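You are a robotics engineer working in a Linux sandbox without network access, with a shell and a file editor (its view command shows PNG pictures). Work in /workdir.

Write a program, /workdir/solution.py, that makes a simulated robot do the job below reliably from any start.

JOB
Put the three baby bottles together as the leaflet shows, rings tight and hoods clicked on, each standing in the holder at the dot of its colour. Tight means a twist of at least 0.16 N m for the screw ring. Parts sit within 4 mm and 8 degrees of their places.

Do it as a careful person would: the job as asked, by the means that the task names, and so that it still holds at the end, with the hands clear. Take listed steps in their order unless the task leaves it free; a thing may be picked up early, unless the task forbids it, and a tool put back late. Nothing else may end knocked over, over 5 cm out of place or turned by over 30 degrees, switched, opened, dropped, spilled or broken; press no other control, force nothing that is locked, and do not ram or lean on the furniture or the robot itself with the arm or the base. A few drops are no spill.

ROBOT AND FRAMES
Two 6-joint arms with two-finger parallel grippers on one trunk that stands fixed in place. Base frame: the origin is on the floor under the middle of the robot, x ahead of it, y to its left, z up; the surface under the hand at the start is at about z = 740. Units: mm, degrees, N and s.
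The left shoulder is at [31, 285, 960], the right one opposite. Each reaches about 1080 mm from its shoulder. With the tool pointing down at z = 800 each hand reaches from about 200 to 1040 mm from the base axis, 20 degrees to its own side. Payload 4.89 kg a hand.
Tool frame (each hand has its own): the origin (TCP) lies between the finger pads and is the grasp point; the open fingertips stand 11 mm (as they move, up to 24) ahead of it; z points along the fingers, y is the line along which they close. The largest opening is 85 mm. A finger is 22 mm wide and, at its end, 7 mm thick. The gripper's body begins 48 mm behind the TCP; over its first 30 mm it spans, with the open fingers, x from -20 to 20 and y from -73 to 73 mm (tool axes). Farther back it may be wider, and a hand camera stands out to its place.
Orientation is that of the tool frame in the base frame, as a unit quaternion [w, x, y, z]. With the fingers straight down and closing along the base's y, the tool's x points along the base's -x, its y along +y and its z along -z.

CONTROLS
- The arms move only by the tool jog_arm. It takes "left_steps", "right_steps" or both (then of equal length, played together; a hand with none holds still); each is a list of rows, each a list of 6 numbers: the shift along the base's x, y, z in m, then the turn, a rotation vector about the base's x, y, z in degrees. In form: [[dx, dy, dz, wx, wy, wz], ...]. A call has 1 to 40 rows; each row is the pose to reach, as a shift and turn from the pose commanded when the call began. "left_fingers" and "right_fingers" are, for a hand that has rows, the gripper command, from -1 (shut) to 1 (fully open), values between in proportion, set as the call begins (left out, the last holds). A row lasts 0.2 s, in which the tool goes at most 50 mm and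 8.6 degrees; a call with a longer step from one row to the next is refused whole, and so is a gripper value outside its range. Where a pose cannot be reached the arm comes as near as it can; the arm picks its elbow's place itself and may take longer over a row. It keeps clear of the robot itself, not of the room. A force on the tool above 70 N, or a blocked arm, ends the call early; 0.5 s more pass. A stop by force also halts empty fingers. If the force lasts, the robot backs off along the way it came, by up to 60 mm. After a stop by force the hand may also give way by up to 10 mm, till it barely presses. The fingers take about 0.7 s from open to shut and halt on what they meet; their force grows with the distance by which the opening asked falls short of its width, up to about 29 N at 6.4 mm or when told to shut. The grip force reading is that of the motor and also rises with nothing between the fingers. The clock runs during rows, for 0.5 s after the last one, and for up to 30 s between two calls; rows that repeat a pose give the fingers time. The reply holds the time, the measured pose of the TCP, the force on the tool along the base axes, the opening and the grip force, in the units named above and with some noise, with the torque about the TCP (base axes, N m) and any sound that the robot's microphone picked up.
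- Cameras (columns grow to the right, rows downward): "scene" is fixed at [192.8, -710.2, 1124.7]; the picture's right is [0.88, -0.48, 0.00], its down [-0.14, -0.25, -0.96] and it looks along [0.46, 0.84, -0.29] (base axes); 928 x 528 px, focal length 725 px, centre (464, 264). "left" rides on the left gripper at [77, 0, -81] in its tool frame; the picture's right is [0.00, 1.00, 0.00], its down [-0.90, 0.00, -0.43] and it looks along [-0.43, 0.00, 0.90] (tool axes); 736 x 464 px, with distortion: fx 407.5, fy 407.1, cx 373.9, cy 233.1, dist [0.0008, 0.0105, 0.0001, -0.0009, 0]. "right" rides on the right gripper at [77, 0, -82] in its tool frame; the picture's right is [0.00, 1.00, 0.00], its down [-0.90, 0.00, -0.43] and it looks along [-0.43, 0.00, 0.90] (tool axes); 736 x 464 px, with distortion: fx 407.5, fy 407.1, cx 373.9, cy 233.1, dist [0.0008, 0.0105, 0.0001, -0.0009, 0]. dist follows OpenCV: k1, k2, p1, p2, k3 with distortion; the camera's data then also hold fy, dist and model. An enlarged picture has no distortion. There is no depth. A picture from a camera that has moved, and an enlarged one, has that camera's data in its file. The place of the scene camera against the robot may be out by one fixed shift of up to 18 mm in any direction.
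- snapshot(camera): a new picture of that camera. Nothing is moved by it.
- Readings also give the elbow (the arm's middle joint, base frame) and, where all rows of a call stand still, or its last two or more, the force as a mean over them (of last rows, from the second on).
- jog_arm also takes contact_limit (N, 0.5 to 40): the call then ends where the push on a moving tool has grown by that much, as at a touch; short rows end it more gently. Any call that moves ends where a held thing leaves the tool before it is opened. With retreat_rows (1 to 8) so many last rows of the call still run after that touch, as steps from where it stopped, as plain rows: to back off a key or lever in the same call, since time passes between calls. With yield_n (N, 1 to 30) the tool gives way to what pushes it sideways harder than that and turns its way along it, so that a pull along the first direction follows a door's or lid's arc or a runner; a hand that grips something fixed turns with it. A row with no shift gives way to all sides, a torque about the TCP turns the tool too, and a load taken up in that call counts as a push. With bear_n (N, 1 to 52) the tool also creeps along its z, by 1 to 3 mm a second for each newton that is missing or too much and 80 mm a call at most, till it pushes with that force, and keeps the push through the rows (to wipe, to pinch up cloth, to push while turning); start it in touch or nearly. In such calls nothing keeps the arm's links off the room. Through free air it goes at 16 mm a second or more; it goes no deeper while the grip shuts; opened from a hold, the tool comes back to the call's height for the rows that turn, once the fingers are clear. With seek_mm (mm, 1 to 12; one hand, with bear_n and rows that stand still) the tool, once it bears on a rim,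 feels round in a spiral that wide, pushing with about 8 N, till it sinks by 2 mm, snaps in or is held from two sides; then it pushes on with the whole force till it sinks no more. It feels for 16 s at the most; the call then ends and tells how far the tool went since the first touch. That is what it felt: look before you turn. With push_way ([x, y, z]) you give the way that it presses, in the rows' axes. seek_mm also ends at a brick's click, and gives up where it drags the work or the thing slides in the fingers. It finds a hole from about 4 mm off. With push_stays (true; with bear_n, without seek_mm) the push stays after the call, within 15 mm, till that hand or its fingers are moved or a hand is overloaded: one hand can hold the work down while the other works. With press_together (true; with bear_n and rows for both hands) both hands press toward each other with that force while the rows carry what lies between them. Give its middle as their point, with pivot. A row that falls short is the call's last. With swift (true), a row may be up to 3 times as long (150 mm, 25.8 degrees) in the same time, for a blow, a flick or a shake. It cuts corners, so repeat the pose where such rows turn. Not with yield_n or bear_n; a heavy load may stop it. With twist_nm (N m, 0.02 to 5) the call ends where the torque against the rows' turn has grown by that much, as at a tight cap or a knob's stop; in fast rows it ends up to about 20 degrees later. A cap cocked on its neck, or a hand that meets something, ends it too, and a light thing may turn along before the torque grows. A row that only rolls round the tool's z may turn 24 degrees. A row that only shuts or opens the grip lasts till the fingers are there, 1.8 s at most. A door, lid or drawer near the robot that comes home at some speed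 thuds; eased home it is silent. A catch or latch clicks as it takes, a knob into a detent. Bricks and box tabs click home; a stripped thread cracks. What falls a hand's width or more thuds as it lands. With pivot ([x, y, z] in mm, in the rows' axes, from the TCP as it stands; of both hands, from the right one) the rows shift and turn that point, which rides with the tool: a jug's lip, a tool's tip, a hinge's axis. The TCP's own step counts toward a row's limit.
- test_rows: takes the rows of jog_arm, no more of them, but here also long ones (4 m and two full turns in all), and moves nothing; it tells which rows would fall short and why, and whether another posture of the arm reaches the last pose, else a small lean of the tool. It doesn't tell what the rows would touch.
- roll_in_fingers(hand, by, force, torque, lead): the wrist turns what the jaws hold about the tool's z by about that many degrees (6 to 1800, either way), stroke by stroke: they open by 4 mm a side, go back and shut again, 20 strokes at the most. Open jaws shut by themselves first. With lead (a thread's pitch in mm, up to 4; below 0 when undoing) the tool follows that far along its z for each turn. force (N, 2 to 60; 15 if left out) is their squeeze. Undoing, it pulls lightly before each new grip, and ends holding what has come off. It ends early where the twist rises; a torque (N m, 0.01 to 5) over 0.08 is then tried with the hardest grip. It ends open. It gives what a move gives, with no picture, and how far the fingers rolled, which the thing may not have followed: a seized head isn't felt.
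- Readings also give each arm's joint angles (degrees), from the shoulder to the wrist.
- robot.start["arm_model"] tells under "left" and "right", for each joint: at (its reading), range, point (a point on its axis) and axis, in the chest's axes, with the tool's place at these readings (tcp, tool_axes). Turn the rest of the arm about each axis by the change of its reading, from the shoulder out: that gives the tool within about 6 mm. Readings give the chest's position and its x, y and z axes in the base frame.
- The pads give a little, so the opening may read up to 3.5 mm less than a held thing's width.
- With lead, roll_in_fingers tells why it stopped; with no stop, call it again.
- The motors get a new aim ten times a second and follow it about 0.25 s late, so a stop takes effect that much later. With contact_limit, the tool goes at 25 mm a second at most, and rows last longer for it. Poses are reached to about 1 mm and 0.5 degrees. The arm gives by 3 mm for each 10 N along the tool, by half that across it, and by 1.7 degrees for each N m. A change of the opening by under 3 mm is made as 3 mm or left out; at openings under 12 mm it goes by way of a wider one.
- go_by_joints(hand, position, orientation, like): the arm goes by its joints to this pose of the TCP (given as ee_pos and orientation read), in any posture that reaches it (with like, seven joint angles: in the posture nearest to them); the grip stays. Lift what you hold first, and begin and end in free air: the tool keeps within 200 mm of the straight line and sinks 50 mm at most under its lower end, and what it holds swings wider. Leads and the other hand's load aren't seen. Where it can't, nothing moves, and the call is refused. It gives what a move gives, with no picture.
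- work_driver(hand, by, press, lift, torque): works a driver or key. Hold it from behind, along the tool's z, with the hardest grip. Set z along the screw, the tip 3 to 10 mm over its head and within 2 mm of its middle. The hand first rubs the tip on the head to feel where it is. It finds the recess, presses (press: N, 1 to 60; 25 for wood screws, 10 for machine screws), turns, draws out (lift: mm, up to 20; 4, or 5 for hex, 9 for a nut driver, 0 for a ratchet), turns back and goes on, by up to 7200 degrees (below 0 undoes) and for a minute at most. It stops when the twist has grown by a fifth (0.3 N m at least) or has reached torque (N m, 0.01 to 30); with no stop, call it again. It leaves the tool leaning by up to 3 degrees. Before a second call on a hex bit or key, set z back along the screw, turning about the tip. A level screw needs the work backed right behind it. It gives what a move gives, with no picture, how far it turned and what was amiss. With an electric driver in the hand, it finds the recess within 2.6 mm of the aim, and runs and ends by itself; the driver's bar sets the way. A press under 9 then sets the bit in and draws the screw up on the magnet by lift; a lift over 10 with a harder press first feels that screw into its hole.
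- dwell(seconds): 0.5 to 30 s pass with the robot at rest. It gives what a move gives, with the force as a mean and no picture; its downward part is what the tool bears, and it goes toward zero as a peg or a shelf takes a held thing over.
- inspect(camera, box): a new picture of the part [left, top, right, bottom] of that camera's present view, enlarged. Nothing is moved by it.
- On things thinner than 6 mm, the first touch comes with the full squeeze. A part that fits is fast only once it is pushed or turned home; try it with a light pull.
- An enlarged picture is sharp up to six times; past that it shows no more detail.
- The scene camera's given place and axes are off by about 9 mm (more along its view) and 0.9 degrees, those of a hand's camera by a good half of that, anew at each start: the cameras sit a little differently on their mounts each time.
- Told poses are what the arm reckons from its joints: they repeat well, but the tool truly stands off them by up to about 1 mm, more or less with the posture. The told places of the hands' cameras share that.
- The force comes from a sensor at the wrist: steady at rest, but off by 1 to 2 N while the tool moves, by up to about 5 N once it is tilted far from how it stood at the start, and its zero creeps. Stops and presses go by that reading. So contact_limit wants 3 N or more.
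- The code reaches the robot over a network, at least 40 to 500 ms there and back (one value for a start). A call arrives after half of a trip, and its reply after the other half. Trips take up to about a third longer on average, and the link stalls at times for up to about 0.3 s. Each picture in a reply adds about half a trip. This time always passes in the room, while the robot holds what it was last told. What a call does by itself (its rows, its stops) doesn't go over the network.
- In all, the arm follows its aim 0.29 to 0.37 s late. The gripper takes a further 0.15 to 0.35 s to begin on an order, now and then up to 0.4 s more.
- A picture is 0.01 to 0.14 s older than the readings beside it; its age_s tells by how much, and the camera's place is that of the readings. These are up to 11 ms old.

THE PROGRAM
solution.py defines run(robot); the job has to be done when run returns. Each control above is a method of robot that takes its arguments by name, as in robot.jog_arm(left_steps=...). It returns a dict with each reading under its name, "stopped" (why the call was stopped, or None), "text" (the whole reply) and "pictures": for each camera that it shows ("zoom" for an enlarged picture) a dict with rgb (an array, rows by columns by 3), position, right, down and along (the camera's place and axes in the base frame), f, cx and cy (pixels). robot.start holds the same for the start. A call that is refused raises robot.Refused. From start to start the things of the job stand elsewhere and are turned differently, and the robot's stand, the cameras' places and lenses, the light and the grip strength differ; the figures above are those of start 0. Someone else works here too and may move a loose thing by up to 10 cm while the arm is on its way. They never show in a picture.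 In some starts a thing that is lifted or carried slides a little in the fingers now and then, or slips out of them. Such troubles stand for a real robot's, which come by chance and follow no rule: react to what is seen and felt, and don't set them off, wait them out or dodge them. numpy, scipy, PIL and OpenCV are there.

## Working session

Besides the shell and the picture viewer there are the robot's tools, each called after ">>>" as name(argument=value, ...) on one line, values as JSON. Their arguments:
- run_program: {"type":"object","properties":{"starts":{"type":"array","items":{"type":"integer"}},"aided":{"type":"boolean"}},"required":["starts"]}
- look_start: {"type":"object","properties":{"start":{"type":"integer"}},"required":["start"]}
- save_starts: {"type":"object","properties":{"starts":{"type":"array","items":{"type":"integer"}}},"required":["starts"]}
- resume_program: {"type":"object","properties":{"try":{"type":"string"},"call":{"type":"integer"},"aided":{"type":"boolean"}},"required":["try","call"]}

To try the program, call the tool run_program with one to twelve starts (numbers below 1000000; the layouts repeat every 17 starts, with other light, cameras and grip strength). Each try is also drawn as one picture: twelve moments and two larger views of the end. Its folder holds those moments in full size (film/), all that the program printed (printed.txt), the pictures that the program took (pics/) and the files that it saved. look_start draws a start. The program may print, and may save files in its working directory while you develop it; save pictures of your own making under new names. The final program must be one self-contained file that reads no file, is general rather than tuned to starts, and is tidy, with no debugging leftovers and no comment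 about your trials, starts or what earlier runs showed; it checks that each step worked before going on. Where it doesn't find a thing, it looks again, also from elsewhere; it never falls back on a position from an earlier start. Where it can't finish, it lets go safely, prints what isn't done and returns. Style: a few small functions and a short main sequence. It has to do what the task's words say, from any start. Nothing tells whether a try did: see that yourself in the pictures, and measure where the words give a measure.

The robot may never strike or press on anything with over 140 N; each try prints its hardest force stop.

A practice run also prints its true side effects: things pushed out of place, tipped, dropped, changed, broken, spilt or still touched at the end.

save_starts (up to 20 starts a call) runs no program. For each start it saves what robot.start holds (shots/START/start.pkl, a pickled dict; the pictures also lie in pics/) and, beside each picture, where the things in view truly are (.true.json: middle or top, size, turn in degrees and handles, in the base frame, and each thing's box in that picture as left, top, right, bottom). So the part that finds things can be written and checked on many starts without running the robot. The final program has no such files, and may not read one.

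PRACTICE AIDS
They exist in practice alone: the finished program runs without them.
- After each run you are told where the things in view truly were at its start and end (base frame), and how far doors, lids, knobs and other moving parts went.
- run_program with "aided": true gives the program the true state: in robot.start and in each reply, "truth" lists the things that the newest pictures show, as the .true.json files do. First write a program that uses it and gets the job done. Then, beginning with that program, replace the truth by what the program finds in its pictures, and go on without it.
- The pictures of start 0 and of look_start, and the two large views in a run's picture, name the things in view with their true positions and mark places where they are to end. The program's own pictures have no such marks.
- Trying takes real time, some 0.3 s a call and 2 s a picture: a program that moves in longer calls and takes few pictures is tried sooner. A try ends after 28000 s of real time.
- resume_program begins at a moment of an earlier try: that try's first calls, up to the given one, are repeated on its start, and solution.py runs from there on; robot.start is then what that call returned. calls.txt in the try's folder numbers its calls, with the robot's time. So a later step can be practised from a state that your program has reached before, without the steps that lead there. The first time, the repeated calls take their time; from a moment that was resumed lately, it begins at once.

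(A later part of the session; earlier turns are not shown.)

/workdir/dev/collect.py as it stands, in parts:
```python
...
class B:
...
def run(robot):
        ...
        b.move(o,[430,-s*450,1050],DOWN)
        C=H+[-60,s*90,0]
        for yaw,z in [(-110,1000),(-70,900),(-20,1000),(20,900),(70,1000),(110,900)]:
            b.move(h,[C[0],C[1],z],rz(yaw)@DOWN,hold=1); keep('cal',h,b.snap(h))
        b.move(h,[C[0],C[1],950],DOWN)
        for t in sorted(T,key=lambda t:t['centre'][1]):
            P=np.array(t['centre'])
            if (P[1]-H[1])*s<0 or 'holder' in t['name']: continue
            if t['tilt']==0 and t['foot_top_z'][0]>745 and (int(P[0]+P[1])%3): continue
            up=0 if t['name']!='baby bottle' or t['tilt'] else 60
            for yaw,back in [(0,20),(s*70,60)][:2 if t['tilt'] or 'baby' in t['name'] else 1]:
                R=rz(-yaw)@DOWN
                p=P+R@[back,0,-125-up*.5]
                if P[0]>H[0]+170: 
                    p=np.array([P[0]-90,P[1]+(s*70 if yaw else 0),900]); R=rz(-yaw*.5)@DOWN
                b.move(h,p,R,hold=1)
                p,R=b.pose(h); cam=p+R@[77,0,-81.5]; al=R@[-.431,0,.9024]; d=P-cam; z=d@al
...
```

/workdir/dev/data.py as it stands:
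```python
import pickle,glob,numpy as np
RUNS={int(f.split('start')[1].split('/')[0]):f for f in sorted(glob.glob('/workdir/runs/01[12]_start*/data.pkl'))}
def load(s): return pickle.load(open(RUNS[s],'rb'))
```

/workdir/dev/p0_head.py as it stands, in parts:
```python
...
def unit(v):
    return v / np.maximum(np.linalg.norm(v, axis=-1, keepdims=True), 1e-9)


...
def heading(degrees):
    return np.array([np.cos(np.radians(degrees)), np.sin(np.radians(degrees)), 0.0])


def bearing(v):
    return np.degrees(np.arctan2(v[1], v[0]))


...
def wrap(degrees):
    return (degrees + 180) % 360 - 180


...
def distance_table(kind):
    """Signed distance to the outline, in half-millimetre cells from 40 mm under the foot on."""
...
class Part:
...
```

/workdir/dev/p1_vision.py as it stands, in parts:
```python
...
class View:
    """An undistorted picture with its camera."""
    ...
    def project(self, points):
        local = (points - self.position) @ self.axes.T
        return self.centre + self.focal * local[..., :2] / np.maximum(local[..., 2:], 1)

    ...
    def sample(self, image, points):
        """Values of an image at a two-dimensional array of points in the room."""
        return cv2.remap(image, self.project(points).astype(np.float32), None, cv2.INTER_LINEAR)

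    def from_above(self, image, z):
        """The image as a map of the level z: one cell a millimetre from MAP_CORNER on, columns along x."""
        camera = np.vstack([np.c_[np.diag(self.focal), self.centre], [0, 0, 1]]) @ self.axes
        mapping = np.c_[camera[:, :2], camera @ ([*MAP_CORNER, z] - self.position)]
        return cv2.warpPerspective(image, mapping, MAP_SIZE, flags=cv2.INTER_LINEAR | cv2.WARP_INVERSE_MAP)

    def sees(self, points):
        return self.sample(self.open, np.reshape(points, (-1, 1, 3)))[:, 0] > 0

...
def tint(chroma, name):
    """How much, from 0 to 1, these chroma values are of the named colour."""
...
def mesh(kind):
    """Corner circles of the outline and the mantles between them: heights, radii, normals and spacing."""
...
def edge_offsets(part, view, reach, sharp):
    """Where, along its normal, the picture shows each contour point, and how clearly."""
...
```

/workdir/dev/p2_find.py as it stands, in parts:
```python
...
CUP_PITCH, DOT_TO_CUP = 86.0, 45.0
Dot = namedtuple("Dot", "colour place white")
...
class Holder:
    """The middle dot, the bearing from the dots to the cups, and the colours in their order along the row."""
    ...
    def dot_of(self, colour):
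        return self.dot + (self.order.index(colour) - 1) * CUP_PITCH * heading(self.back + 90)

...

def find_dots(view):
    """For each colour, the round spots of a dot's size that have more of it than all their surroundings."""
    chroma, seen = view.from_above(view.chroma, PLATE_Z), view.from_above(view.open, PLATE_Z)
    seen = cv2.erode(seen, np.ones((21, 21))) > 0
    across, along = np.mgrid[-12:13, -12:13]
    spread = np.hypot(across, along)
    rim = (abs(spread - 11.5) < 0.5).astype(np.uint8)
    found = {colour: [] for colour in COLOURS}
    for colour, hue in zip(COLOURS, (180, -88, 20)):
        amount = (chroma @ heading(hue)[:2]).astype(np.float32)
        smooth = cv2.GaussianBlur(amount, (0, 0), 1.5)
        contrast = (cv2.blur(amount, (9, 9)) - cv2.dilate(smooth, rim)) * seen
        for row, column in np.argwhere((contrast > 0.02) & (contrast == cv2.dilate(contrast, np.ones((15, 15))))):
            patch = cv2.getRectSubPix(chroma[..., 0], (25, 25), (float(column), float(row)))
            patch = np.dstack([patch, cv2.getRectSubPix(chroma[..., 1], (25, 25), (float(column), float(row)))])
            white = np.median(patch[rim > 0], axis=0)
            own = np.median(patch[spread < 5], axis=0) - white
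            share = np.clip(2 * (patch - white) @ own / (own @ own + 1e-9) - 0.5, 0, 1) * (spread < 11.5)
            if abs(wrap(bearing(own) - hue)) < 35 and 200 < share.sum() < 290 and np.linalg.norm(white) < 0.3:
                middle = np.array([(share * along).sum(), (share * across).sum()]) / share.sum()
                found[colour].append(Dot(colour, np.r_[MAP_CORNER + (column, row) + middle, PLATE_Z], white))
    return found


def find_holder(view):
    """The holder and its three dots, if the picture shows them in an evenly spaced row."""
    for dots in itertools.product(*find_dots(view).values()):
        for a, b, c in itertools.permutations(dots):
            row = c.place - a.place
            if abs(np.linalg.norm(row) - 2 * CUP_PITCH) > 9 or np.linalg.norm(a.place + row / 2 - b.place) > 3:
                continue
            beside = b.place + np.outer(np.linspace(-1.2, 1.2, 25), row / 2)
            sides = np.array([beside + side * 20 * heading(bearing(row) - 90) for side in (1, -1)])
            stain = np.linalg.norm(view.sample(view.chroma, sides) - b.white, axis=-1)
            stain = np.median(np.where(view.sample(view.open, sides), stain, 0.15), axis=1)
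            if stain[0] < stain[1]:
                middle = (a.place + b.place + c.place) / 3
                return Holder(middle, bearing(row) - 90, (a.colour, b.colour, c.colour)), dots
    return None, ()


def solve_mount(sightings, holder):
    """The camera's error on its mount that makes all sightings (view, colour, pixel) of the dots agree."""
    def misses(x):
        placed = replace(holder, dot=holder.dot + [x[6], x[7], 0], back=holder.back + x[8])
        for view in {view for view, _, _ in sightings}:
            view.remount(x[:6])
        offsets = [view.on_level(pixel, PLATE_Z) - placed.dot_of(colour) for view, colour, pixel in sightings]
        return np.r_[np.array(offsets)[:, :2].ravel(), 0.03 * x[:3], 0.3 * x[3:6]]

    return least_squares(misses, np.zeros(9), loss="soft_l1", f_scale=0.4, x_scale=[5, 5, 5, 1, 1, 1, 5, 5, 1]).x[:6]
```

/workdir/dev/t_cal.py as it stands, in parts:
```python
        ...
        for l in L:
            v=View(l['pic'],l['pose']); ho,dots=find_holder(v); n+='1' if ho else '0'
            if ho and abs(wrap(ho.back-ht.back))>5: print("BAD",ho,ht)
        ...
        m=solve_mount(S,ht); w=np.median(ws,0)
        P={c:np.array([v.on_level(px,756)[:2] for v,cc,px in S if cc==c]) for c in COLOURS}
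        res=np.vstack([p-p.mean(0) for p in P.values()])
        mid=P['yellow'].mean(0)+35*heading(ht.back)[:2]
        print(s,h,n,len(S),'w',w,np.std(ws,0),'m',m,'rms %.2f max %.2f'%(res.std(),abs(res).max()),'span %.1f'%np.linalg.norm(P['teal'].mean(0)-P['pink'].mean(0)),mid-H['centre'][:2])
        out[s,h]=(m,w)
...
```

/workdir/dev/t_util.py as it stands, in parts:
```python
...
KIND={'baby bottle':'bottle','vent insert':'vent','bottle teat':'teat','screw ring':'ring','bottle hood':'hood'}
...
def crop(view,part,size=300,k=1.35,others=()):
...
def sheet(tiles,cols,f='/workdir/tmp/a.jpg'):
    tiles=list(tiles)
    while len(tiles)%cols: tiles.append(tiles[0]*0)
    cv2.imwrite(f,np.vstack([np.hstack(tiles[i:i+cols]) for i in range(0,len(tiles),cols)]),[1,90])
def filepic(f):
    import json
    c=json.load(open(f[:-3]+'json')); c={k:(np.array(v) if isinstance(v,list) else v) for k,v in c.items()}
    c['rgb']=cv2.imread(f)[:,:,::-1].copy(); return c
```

```bash
cd /workdir; cat > tmp/t.py <<'E'
exec(open('/workdir/dev/t_util.py').read())
T=[];tot=0;A=[]
across, along = np.mgrid[-12:13, -12:13]; spread = np.hypot(across, along); rim = (abs(spread - 11.5) < 0.5).astype(np.uint8)
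for s in list(data.RUNS)[:7]:
    d=data.load(s); H=[t for t in d['truth'] if 'holder' in t['name']][0]
    ho=Holder(np.array([*H['centre'][:2],756.])-35*heading(H['yaw']+90),H['yaw']+90,('pink','yellow','teal'))
    for l in d['log']:
        if l['tag'] not in('cal','survey'): continue
        v=View(l['pic'],l['pose']); F=find_dots(v); chroma=v.from_above(v.chroma,756)
        for c,hue in zip(COLOURS,(180,-88,20)):
            P=ho.dot_of(c); u=v.project(P)
            if not(30<u[0]<706 and 30<u[1]<290): continue
            tot+=1
            ok=any(np.linalg.norm(x.place-P)<17 for x in F[c])
            amount = (chroma @ heading(hue)[:2]).astype(np.float32)
            contrast = (cv2.blur(amount, (9, 9)) - cv2.dilate(cv2.GaussianBlur(amount, (0, 0), 1.5), rim))
            c0,r0=(P[:2]-MAP_CORNER).astype(int); w=contrast[r0-15:r0+16,c0-15:c0+16]; r,cc=np.unravel_index(w.argmax(),w.shape); r+=r0-15; cc+=c0-15
            patch=chroma[r-12:r+13,cc-12:cc+13]; white=np.median(patch[rim>0],0); own=np.median(patch[spread<5],0)-white
            share = np.clip(2 * (patch - white) @ own / (own @ own + 1e-9) - 0.5, 0, 1) * (spread < 11.5)
            A.append((ok,s,c,w.max(),bearing(own),np.linalg.norm(own),share.sum()))
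for c in COLOURS:
    for ok in (1,0):
        a=np.array([x[3:] for x in A if x[0]==ok and x[2]==c]); print(c,ok,len(a)); print(np.percentile(a,[0,10,50,90,100],axis=0).T)
E
python3 tmp/t.py
```

```text
teal 1 52
[[   0.13    0.16    0.28    0.54    0.68]
 [-179.45 -177.28  175.9   178.84  179.59]
 [   0.14    0.18    0.32    0.59    0.74]
 [ 203.02  205.1   214.99  224.77  228.61]]
teal 0 30
[[   0.19    0.3     0.53    0.74    0.78]
 [-179.99 -179.5   177.13  179.34  179.5 ]
 [   0.25    0.37    0.57    0.81    0.88]
 [  87.39  138.56  183.79  197.    199.64]]
yellow 1 48
[[  0.08   0.16   0.37   0.79   1.02]
 [-83.82 -82.99 -81.02 -78.8  -77.55]
 [  0.15   0.21   0.42   0.89   1.13]
 [200.59 202.67 214.1  230.49 241.4 ]]
yellow 0 34
[[  0.16   0.22   0.68   1.05   1.18]
 [-85.54 -84.23 -82.67 -80.78 -78.41]
 [  0.22   0.29   0.74   1.18   1.32]
 [ 80.21 131.72 184.71 197.57 240.55]]
pink 1 69
[[  0.11   0.14   0.26   0.55   0.63]
 [ 17.48  20.08  24.61  27.92  30.66]
 [  0.12   0.15   0.29   0.61   0.7 ]
 [202.14 205.25 222.21 237.29 244.12]]
pink 0 14
[[ -0.     0.24   0.39   0.46   0.51]
 [ 23.17  23.98  25.97  29.49 102.59]
 [  0.01   0.3    0.44   0.52   0.6 ]
 [ 88.27 158.64 193.72 199.84 202.69]]
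```

```bash
cd /workdir; python3 - <<'E'
s=open('dev/p2_find.py').read()
a=s.index('def find_dots'); b=s.index('def solve_mount')
s=s[:a]+'''def find_dots(view):
    """For each colour, the round spots of a dot's size that have more of it than all their surroundings."""
    chroma = view.from_above(view.chroma, PLATE_Z)
    seen = cv2.erode(view.from_above(view.open, PLATE_Z), np.ones((25, 25)), borderValue=0)
    cells = np.dstack(np.meshgrid(np.arange(-12, 13), np.arange(-12, 13)))
    spread = np.linalg.norm(cells, axis=-1)
    rim = abs(spread - 11.5) < 0.5
    found = {colour: [] for colour in COLOURS}
    for colour, hue in zip(COLOURS, (178, -82, 24)):
        amount = (chroma @ heading(hue)[:2]).astype(np.float32)
        around = cv2.dilate(cv2.GaussianBlur(amount, (0, 0), 1.5), rim.astype(np.uint8))
        contrast = (cv2.GaussianBlur(amount, (0, 0), 4) - around) * seen
        for row, column in np.argwhere((contrast > 0.03) & (contrast == cv2.dilate(contrast, np.ones((15, 15))))):
            patch = chroma[row - 12:row + 13, column - 12:column + 13]
            white = np.median(patch[rim], axis=0)
            own = np.median(patch[spread < 5], axis=0) - white
            share = np.clip(2 * (patch - white) @ own / (own @ own + 1e-9) - 0.5, 0, 1) * (spread < 11.5)
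            if abs(wrap(bearing(own) - hue)) > 20 or not 160 < share.sum() < 290 or np.linalg.norm(white) > 0.3:
                continue
            narrow, wide = np.linalg.eigvalsh(np.cov(cells.reshape(-1, 2).T, aweights=share.ravel()))
            if narrow > 0.8 * wide:
                middle = np.average(cells.reshape(-1, 2), 0, share.ravel()) + (column, row)
                found[colour].append(Dot(colour, np.r_[MAP_CORNER + middle, PLATE_Z], white))
    return found


def find_holder(view):
    """The holder, if the picture shows three dots in an even row with the white plate on one side only."""
    for dots in itertools.product(*find_dots(view).values()):
        for a, b, c in itertools.permutations(dots):
            row = c.place - a.place
            if abs(np.linalg.norm(row) - 2 * CUP_PITCH) > 9 or np.linalg.norm(a.place + row / 2 - b.place) > 3:
                continue
            between = b.place + np.outer([-0.3, -0.25, -0.2, 0.2, 0.25, 0.3], row)
            lines = np.array([between + step * heading(bearing(row) - 90) for step in (0, 18, -22)])
            plate, behind, before = np.dstack([view.sample(view.chroma, lines), view.sample(view.light, lines)])
            like, unlike = (np.median(np.linalg.norm(side - plate, axis=1)) for side in (behind, before))
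            if view.sees(lines).all() and unlike > max(0.25, 1.5 * like):
                middle = (a.place + b.place + c.place) / 3
                return Holder(middle, bearing(row) - 90, (a.colour, b.colour, c.colour))
    return None


'''+s[b:]
open('dev/p2_find.py','w').write(s)
E
sed -i 's/ho,dots=find_holder(v)/ho=find_holder(v)/' dev/t_cal.py; time python3 dev/t_cal.py 2>&1 | cut -c1-200 | head -30
```

```text
/workdir/dev/t_cal.py:21: RuntimeWarning: Mean of empty slice.
  res=np.vstack([p-p.mean(0) for p in P.values()])
numpy/_core/_methods.py:144: RuntimeWarning: invalid value encountered in scalar divide
  ret = ret.dtype.type(ret / rcount)
0 left 1000111100 20 w [-0.01  0.01] [0.01 0.01] m [-2.55  0.37 -6.03  0.33  0.49  0.2 ] rms 0.10 max 0.27 span 172.1 [ 0.36 -0.47]
0 right 0001001111 18 w [-0.02 -0.01] [0.01 0.01] m [-4.43 -3.95  1.06  0.01 -0.39  0.22] rms 0.15 max 0.39 span 172.0 [ 0.4  -0.03]
13 left 0000111100 21 w [ 0.05 -0.07] [0.01 0.02] m [ 0.82 -3.01 -6.14  0.13 -0.34 -0.31] rms 0.29 max 0.87 span 172.0 [ 0.81 -0.05]
13 right 0010001111 19 w [ 0.05 -0.08] [0.02 0.02] m [-9.92 -3.63 11.06 -0.19 -0.24 -0.49] rms 0.24 max 0.80 span 172.0 [ 0.78 -0.08]
5 left 1100111100 24 w [-0.   -0.02] [0.01 0.01] m [-1.98  3.22 -0.66 -0.44 -0.04  0.34] rms 0.13 max 0.31 span 172.2 [ 0.74 -1.04]
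5 right 0011001111 23 w [-0.01 -0.02] [0.01 0.01] m [ 6.17 -1.87 -5.52 -0.44  0.61  0.57] rms 0.15 max 0.42 span 171.9 [-0.03 -0.01]
6 left 1000111100 19 w [-0.    0.02] [0.01 0.01] m [ -0.38   6.26 -10.83   0.14   0.21  -0.25] rms 0.12 max 0.41 span 171.8 [-1.01  0.15]
6 right 0001001111 20 w [-0.    0.02] [0.02 0.02] m [ 0.15  0.67 -2.48  0.04  0.21 -0.28] rms 0.12 max 0.32 span 172.1 [0.08 0.71]
19 left 0000111100 18 w [ 0.01 -0.03] [0.01 0.01] m [ 1.47  8.71 -6.61 -0.06 -0.27  0.06] rms 0.18 max 0.38 span 171.9 [-0.    0.71]
19 right 0001001011 19 w [ 0.03 -0.04] [0.01 0.01] m [-1.97  2.98 -1.6  -0.29  0.19  0.18] rms 0.17 max 0.41 span 172.1 [1.04 1.21]
Traceback (most recent call last):
  File "/workdir/dev/t_cal.py", line 21, in <module>
    res=np.vstack([p-p.mean(0) for p in P.values()])
ValueError: all the input array dimensions except for the concatenation axis must match exactly, but along dimension 1, the array at index 0 has size 0 and the array at index 1 has size 2
real	0m33.629s
user	0m37.988s
sys	0m1.445s
```

View /workdir/tmp/a.jpg

```text
The path /workdir/tmp/a.jpg does not exist. Please provide a valid path.
```

```bash
cd /workdir; python3 - <<'E'
s=open('dev/t_cal.py').read()
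s=s.replace("for c in COLOURS}\n","for c in COLOURS if any(cc==c for _,cc,_ in S)}\n").replace("P['teal'].mean(0)-P['pink'].mean(0)","P.get('teal',P['yellow']).mean(0)-P.get('pink',P['yellow']).mean(0)")
open('dev/t_cal.py','w').write(s)
E
time python3 dev/t_cal.py 2>&1 | cut -c1-200 | tail -10
```

```text
20 left 0000000000 4 w [-0.02  0.01] [0.01 0.02] m [-0.61  6.23 -1.51 -0.18 -0.06 -0.41] rms 0.00 max 0.01 span 86.0 [ 1.   -0.36]
20 right 1011011111 28 w [ 0.07 -0.11] [0.01 0.02] m [ 6.01 -1.9  -0.21  0.28  0.05  0.52] rms 0.16 max 0.35 span 172.0 [ 0.79 -0.26]
24 left 1100111100 24 w [-0.02 -0.03] [0.01 0.01] m [ 2.63 -2.76 -4.84 -0.36  0.28 -0.08] rms 0.24 max 0.65 span 172.2 [1.94 0.05]
24 right 0011001111 22 w [ 0.02 -0.06] [0.01 0.01] m [ 0.83 -1.67  0.71  0.21 -0.31  0.16] rms 0.21 max 0.51 span 172.1 [0.76 0.23]
26 left 1000111100 20 w [-0.01 -0.03] [0.01 0.01] m [-4.85  1.1   3.35  0.13  0.23 -0.21] rms 0.14 max 0.39 span 171.9 [1.22 0.6 ]
26 right 0001001111 19 w [ 0.01 -0.04] [0.01 0.01] m [-1.9  -4.35  7.49 -0.51 -0.79  0.13] rms 0.28 max 0.61 span 172.2 [2.55 1.36]
28 left 1101101110 26 w [ 0.04 -0.03] [0.01 0.01] m [-0.52 -2.72  4.75 -0.29  0.04 -0.09] rms 0.20 max 0.48 span 172.3 [ 0.77 -0.4 ]
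28 right 0011001000 10 w [-0.01 -0.01] [0.01 0.01] m [-4.51  2.85  1.42  0.37  0.65 -0.41] rms 0.05 max 0.09 span 172.0 [ 0.03 -0.39]
29 left 1100111100 24 w [ 0.02 -0.02] [0.01 0.01] m [-1.95  2.5  -0.22 -0.71 -0.61 -0.1 ] rms 0.14 max 0.28 span 171.8 [-0.58  0.26]
29 right 0011001111 22 w [-0.01 -0.03] [0.01 0.01] m [-0.44 -0.81  0.1   0.24  0.04  0.12] rms 0.15 max 0.53 span 172.0 [-1.17  0.19]
real	0m59.536s
user	1m7.128s
sys	0m2.784s
```

View /workdir/tmp/a.jpg

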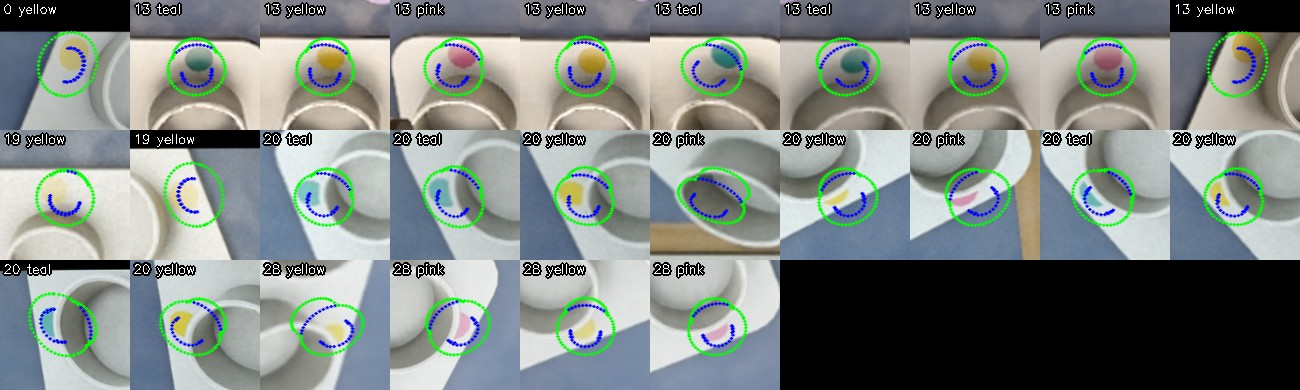

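```bash
cd /workdir; sed -i 's|share = np.clip(2 \* (patch - white) @ own / (own @ own + 1e-9) - 0.5, 0, 1)|share = np.clip(4 * (patch - white) @ own / (own @ own + 1e-9) - 0.9, 0, 1)|; s/not 160 < share.sum() < 290/not 185 < share.sum() < 320/' dev/p2_find.py; python3 dev/t_cal.py 2>&1 | cut -c1-200 | awk '{print $1,$2,$3,$4}' ORS='; '; python3 dev/t_cal.py | grep -o 'rms [0-9.]*' | tr '\n' ' '
cat > tmp/t.py <<'E'
exec(open('/workdir/dev/t_util.py').read())
import pickle,json
cal=pickle.load(open('tmp/cal.pkl','rb'))
T=[]
for f,kind,col,xy in [('003_start0/pics/016','vent','purple',(523,183)),('003_start0/pics/020','teat','tan',(524,-3)),('004_start0/pics/004','ring','yellow',(595,-195)),('004_start0/pics/008','hood','teal',(663,-91)),('004_start0/pics/013','bottle','teal',(770,-86)),('004_start0/pics/011','bottle','teal',(770,-86))]:
    pic=filepic(f'runs/{f}_zoom.png'); sn=[g for g in sorted(glob.glob(f'runs/{f[:-4]}/*.json')) if g<f'runs/{f}' and 'zoom' not in g and 'true' not in g][-1]
    h='left' if 'left' in sn else 'right'; c=json.load(open(sn))
    R=np.array([c['right'],c['down'],c['along']]).T@np.array([[0,1,0],[-.9026,0,-.4305],[-.4305,0,.9026]])
    v=View(pic,(np.zeros(3),R),*cal[0,h])
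    p=Part(kind,col,np.array([*xy,750.]))
    e=unit((v.position-p.foot)*[1,1,0]); side=np.cross(UP,e)
    # rectified cut plane
    H,Rr=np.meshgrid(np.arange(p.height+6,-8,-.1*p.size/25),np.arange(-p.radius-4,p.radius+4,.1*p.size/25),indexing='ij')
    q=fit(p,[v],SHIFTS[:2],(3,2,2)); print(h,kind,q.foot-p.foot, v.position-p.foot)
    T.append(crop(v,p,520,1.1))
sheet(T,3)
E
python3 tmp/t.py
```

```text
0 left 1000111100 20; 0 right 0001001111 18; 13 left 0000111100 22; 13 right 0011001111 22; 5 left 1100111100 24; 5 right 0011001111 23; 6 left 1000111100 20; 6 right 0001001111 20; 19 left 0000111000 17; 19 right 0001001011 19; 20 left 0000000000 4; 20 right 1011011111 28; 24 left 1100111100 24; 24 right 0011001111 22; 26 left 1000111100 20; 26 right 0001001111 18; 28 left 1101101110 26; 28 right 0011001000 10; 29 left 1100111100 24; 29 right 0011001111 22; rms 0.10 rms 0.15 rms 0.23 rms 0.28 rms 0.11 rms 0.14 rms 0.11 rms 0.11 rms 0.16 rms 0.16 rms 0.00 rms 0.16 rms 0.20 rms 0.18 rms 0.11 rms 0.23 rms 0.19 rms 0.05 rms 0.12 rms 0.12 left vent [ 2.65 -0.2   0.  ] [-247.34   -0.01  104.07]
left teat [ 1.97 -0.41  0.  ] [-248.41    1.09  111.34]
right ring [-3.47  0.08  0.  ] [-288.93   -4.03   77.83]
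right hood [4.32 0.38 0.  ] [-322.58   -2.94   80.91]
right bottle [2.77 0.34 0.  ] [-376.39   -3.62   91.53]
right bottle [-0.26  0.78  0.  ] [-376.39   -3.62   91.53]
```

View /workdir/tmp/a.jpg

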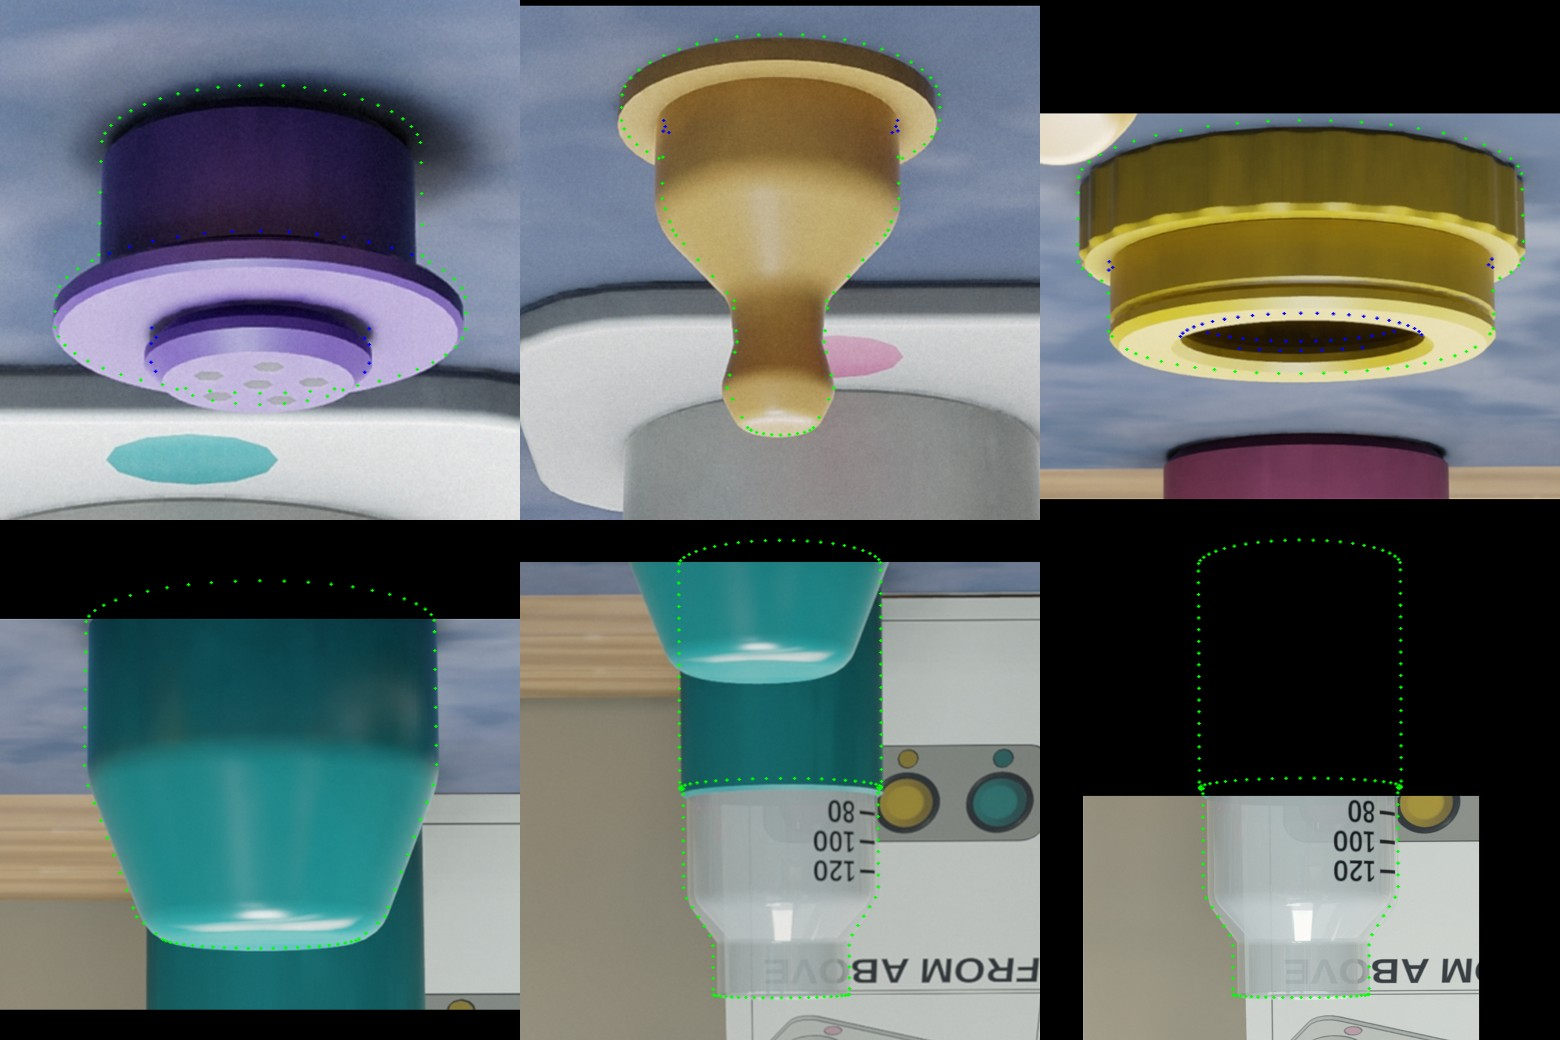

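```bash
cd /workdir; cat > dev/t_outline.py <<'E'
exec(open('/workdir/dev/t_util.py').read())
import pickle,json
cal=pickle.load(open('tmp/cal.pkl','rb'))
OUTLINES['teat']=[(0,0),(0,17),(2,17),(2,12.7),(13,12.7),(15.5,11.8),(23,5.2),(27,4.7),(31.5,5.8),(35,4.3),(36,3),(36,0)]
OUTLINES['bottle']=[(0, 0), (0, 25.9), (59, 25.9), (59, 24), (84, 24), (96, 16.5), (110, 16.5), (110, 0)]; SLEEVE_TOP=59
OUTLINES['hood']=[(0, 0), (0, 24.8), (22, 24.8), (42, 16.5), (45, 13), (45, 0)]
def colour_at(v,P):
    pts=P+np.array([heading(a)*17 for a in range(0,360,30)])[:,None]
    ch=v.sample(v.chroma,pts); return max(COLOURS,key=lambda c:tint(ch,c).sum())
items=[]
for s in data.RUNS:
    d=data.load(s)
    for l in d['log']:
        t=l['tag']
        if not isinstance(t,dict) or t['tilt'] or (s,l['hand']) in((20,'left'),(28,'right')): continue
        v=View(l['pic'],l['pose'],*cal[s,l['hand']]); k=KIND[t['name']]
        P=np.array([*t['centre'][:2],t['foot_top_z'][0]])
        c={'vent':'purple','teat':'tan'}.get(k) or colour_at(v,P+[0,0,15])
        items.append([v,Part(k,c,P),SHIFTS[:2],P,1])
for f,kind,col,xy in [('003_start0/pics/016','vent','purple',(523,183)),('003_start0/pics/020','teat','tan',(524,-3)),('004_start0/pics/004','ring','yellow',(595,-195)),('004_start0/pics/008','hood','teal',(663,-91)),('004_start0/pics/011','bottle','teal',(770,-86))]:
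    pic=filepic(f'runs/{f}_zoom.png'); sn=[g for g in sorted(glob.glob(f'runs/{f[:-4]}/*.json')) if g<f'runs/{f}' and 'zoom' not in g and 'true' not in g][-1]
    h='left' if 'left' in sn else 'right'; c=json.load(open(sn))
    R=np.array([c['right'],c['down'],c['along']]).T@np.array([[0,1,0],[-.9026,0,-.4305],[-.4305,0,.9026]])
    P=np.array([*xy,750.5]); items.append([View(pic,(np.zeros(3),R),*cal[0,h]),Part(kind,col,P),SHIFTS[1:],P,3])
for k in OUTLINES:
    its=[i for i in items if i[1].kind==k]
    for it in range(4):
        mesh.cache_clear(); distance_table.cache_clear()
        O=np.array(OUTLINES[k],float); n=len(O); A=[];B=[];W=[]
        for i in its:
            v,p=i[:2]; p=i[1]=fit(p,[v],i[2],(1.5,1.2,1),True)
            P,N,off,cl=edge_offsets(p,v,1.0,True)
            o=P-p.foot; h=o[:,2]; r=np.hypot(o[:,0],o[:,1]); sp=o*[1,1,0]/r[:,None]; nh=N[:,2]; nr=(N*sp).sum(1)
            q=np.c_[h,r]; D=np.diff(O,axis=0); f=np.clip(((q[:,None]-O[:-1])*D).sum(2)/(D*D).sum(1),0,1); e=np.linalg.norm(O[:-1]+f[...,None]*D-q[:,None],axis=2); j=e.argmin(1); f=f[np.arange(len(j)),j]
            J=np.zeros((len(j),n,2)); J[np.arange(len(j)),j]=(1-f)[:,None]*np.c_[nh,nr]; J[np.arange(len(j)),j+1]+=f[:,None]*np.c_[nh,nr]
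            A.append(J.reshape(len(j),-1));B.append(off);W.append(cl*i[4]/(1+(off/.35)**2))
        A=np.vstack(A);B=np.concatenate(B);W=np.concatenate(W)
        dx=np.linalg.solve((A.T*W)@A+4*np.eye(2*n),(A.T*W)@B).reshape(n,2)
        O+=dx; OUTLINES[k]=[tuple(x) for x in O]
    print(k,len(its),[(round(float(a),1),round(float(b),1)) for a,b in O])
    E=np.array([i[1].foot-i[3] for i in its if i[4]==1]); print('  err mean',E.mean(0),'std',E.std(0),'max',abs(E).max(0),'score',np.percentile([i[1].score for i in its],[0,25,50]))
T=[crop(i[0],i[1],380,1.1) for i in items[-5:]]+[crop(i[0],i[1],380,1.1) for k in OUTLINES for i in [x for x in items if x[1].kind==k][2:5:2]][:7]
sheet(T,4)
E
python3 dev/t_outline.py
```

```text
bottle 15 [(0.0, -0.0), (0.6, 26.0), (60.6, 26.0), (59.1, 24.5), (84.0, 24.7), (96.0, 16.5), (108.7, 17.1), (110.0, -0.0)]
  err mean [0.47 0.52 0.  ] std [0.63 0.77 0.  ] max [1.69 1.95 0.  ] score [0.02 0.61 0.68]
vent 11 [(0.0, 0.0), (0.5, 13.4), (14.0, 13.2), (14.0, 17.1), (15.7, 17.1), (16.2, 9.4), (18.7, 9.3), (20.0, 8.0), (20.0, 0.0)]
  err mean [0.53 0.38 0.  ] std [0.59 0.32 0.  ] max [1.61 0.86 0.  ] score [0.96 0.99 1.  ]
teat 5 [(0.0, -0.0), (-0.0, 16.8), (2.2, 17.1), (2.2, 13.0), (12.4, 12.6), (14.9, 11.2), (22.3, 4.9), (26.9, 4.7), (31.6, 5.8), (35.0, 4.5), (36.0, 3.0), (36.0, 0.0)]
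  err mean [ 0.14 -0.1   0.  ] std [0.48 0.52 0.  ] max [0.66 0.65 0.  ] score [0.18 0.38 0.4 ]
ring 12 [(-0.0, 19.0), (-0.1, 24.9), (9.1, 24.8), (9.4, 21.6), (16.9, 21.5), (18.0, 20.5), (17.9, 14.0), (16.6, 13.4), (15.6, 19.0), (-0.0, 19.0)]
  err mean [0.83 0.26 0.  ] std [0.7  0.41 0.  ] max [1.9  0.86 0.  ] score [0.52 0.66 0.89]
hood 9 [(-0.0, 0.0), (-0.6, 25.0), (21.9, 24.9), (42.0, 17.0), (44.9, 13.4), (45.0, -0.0)]
  err mean [-0.04  0.21  0.  ] std [0.44 0.56 0.  ] max [0.74 0.98 0.  ] score [0.49 0.78 1.  ]
```

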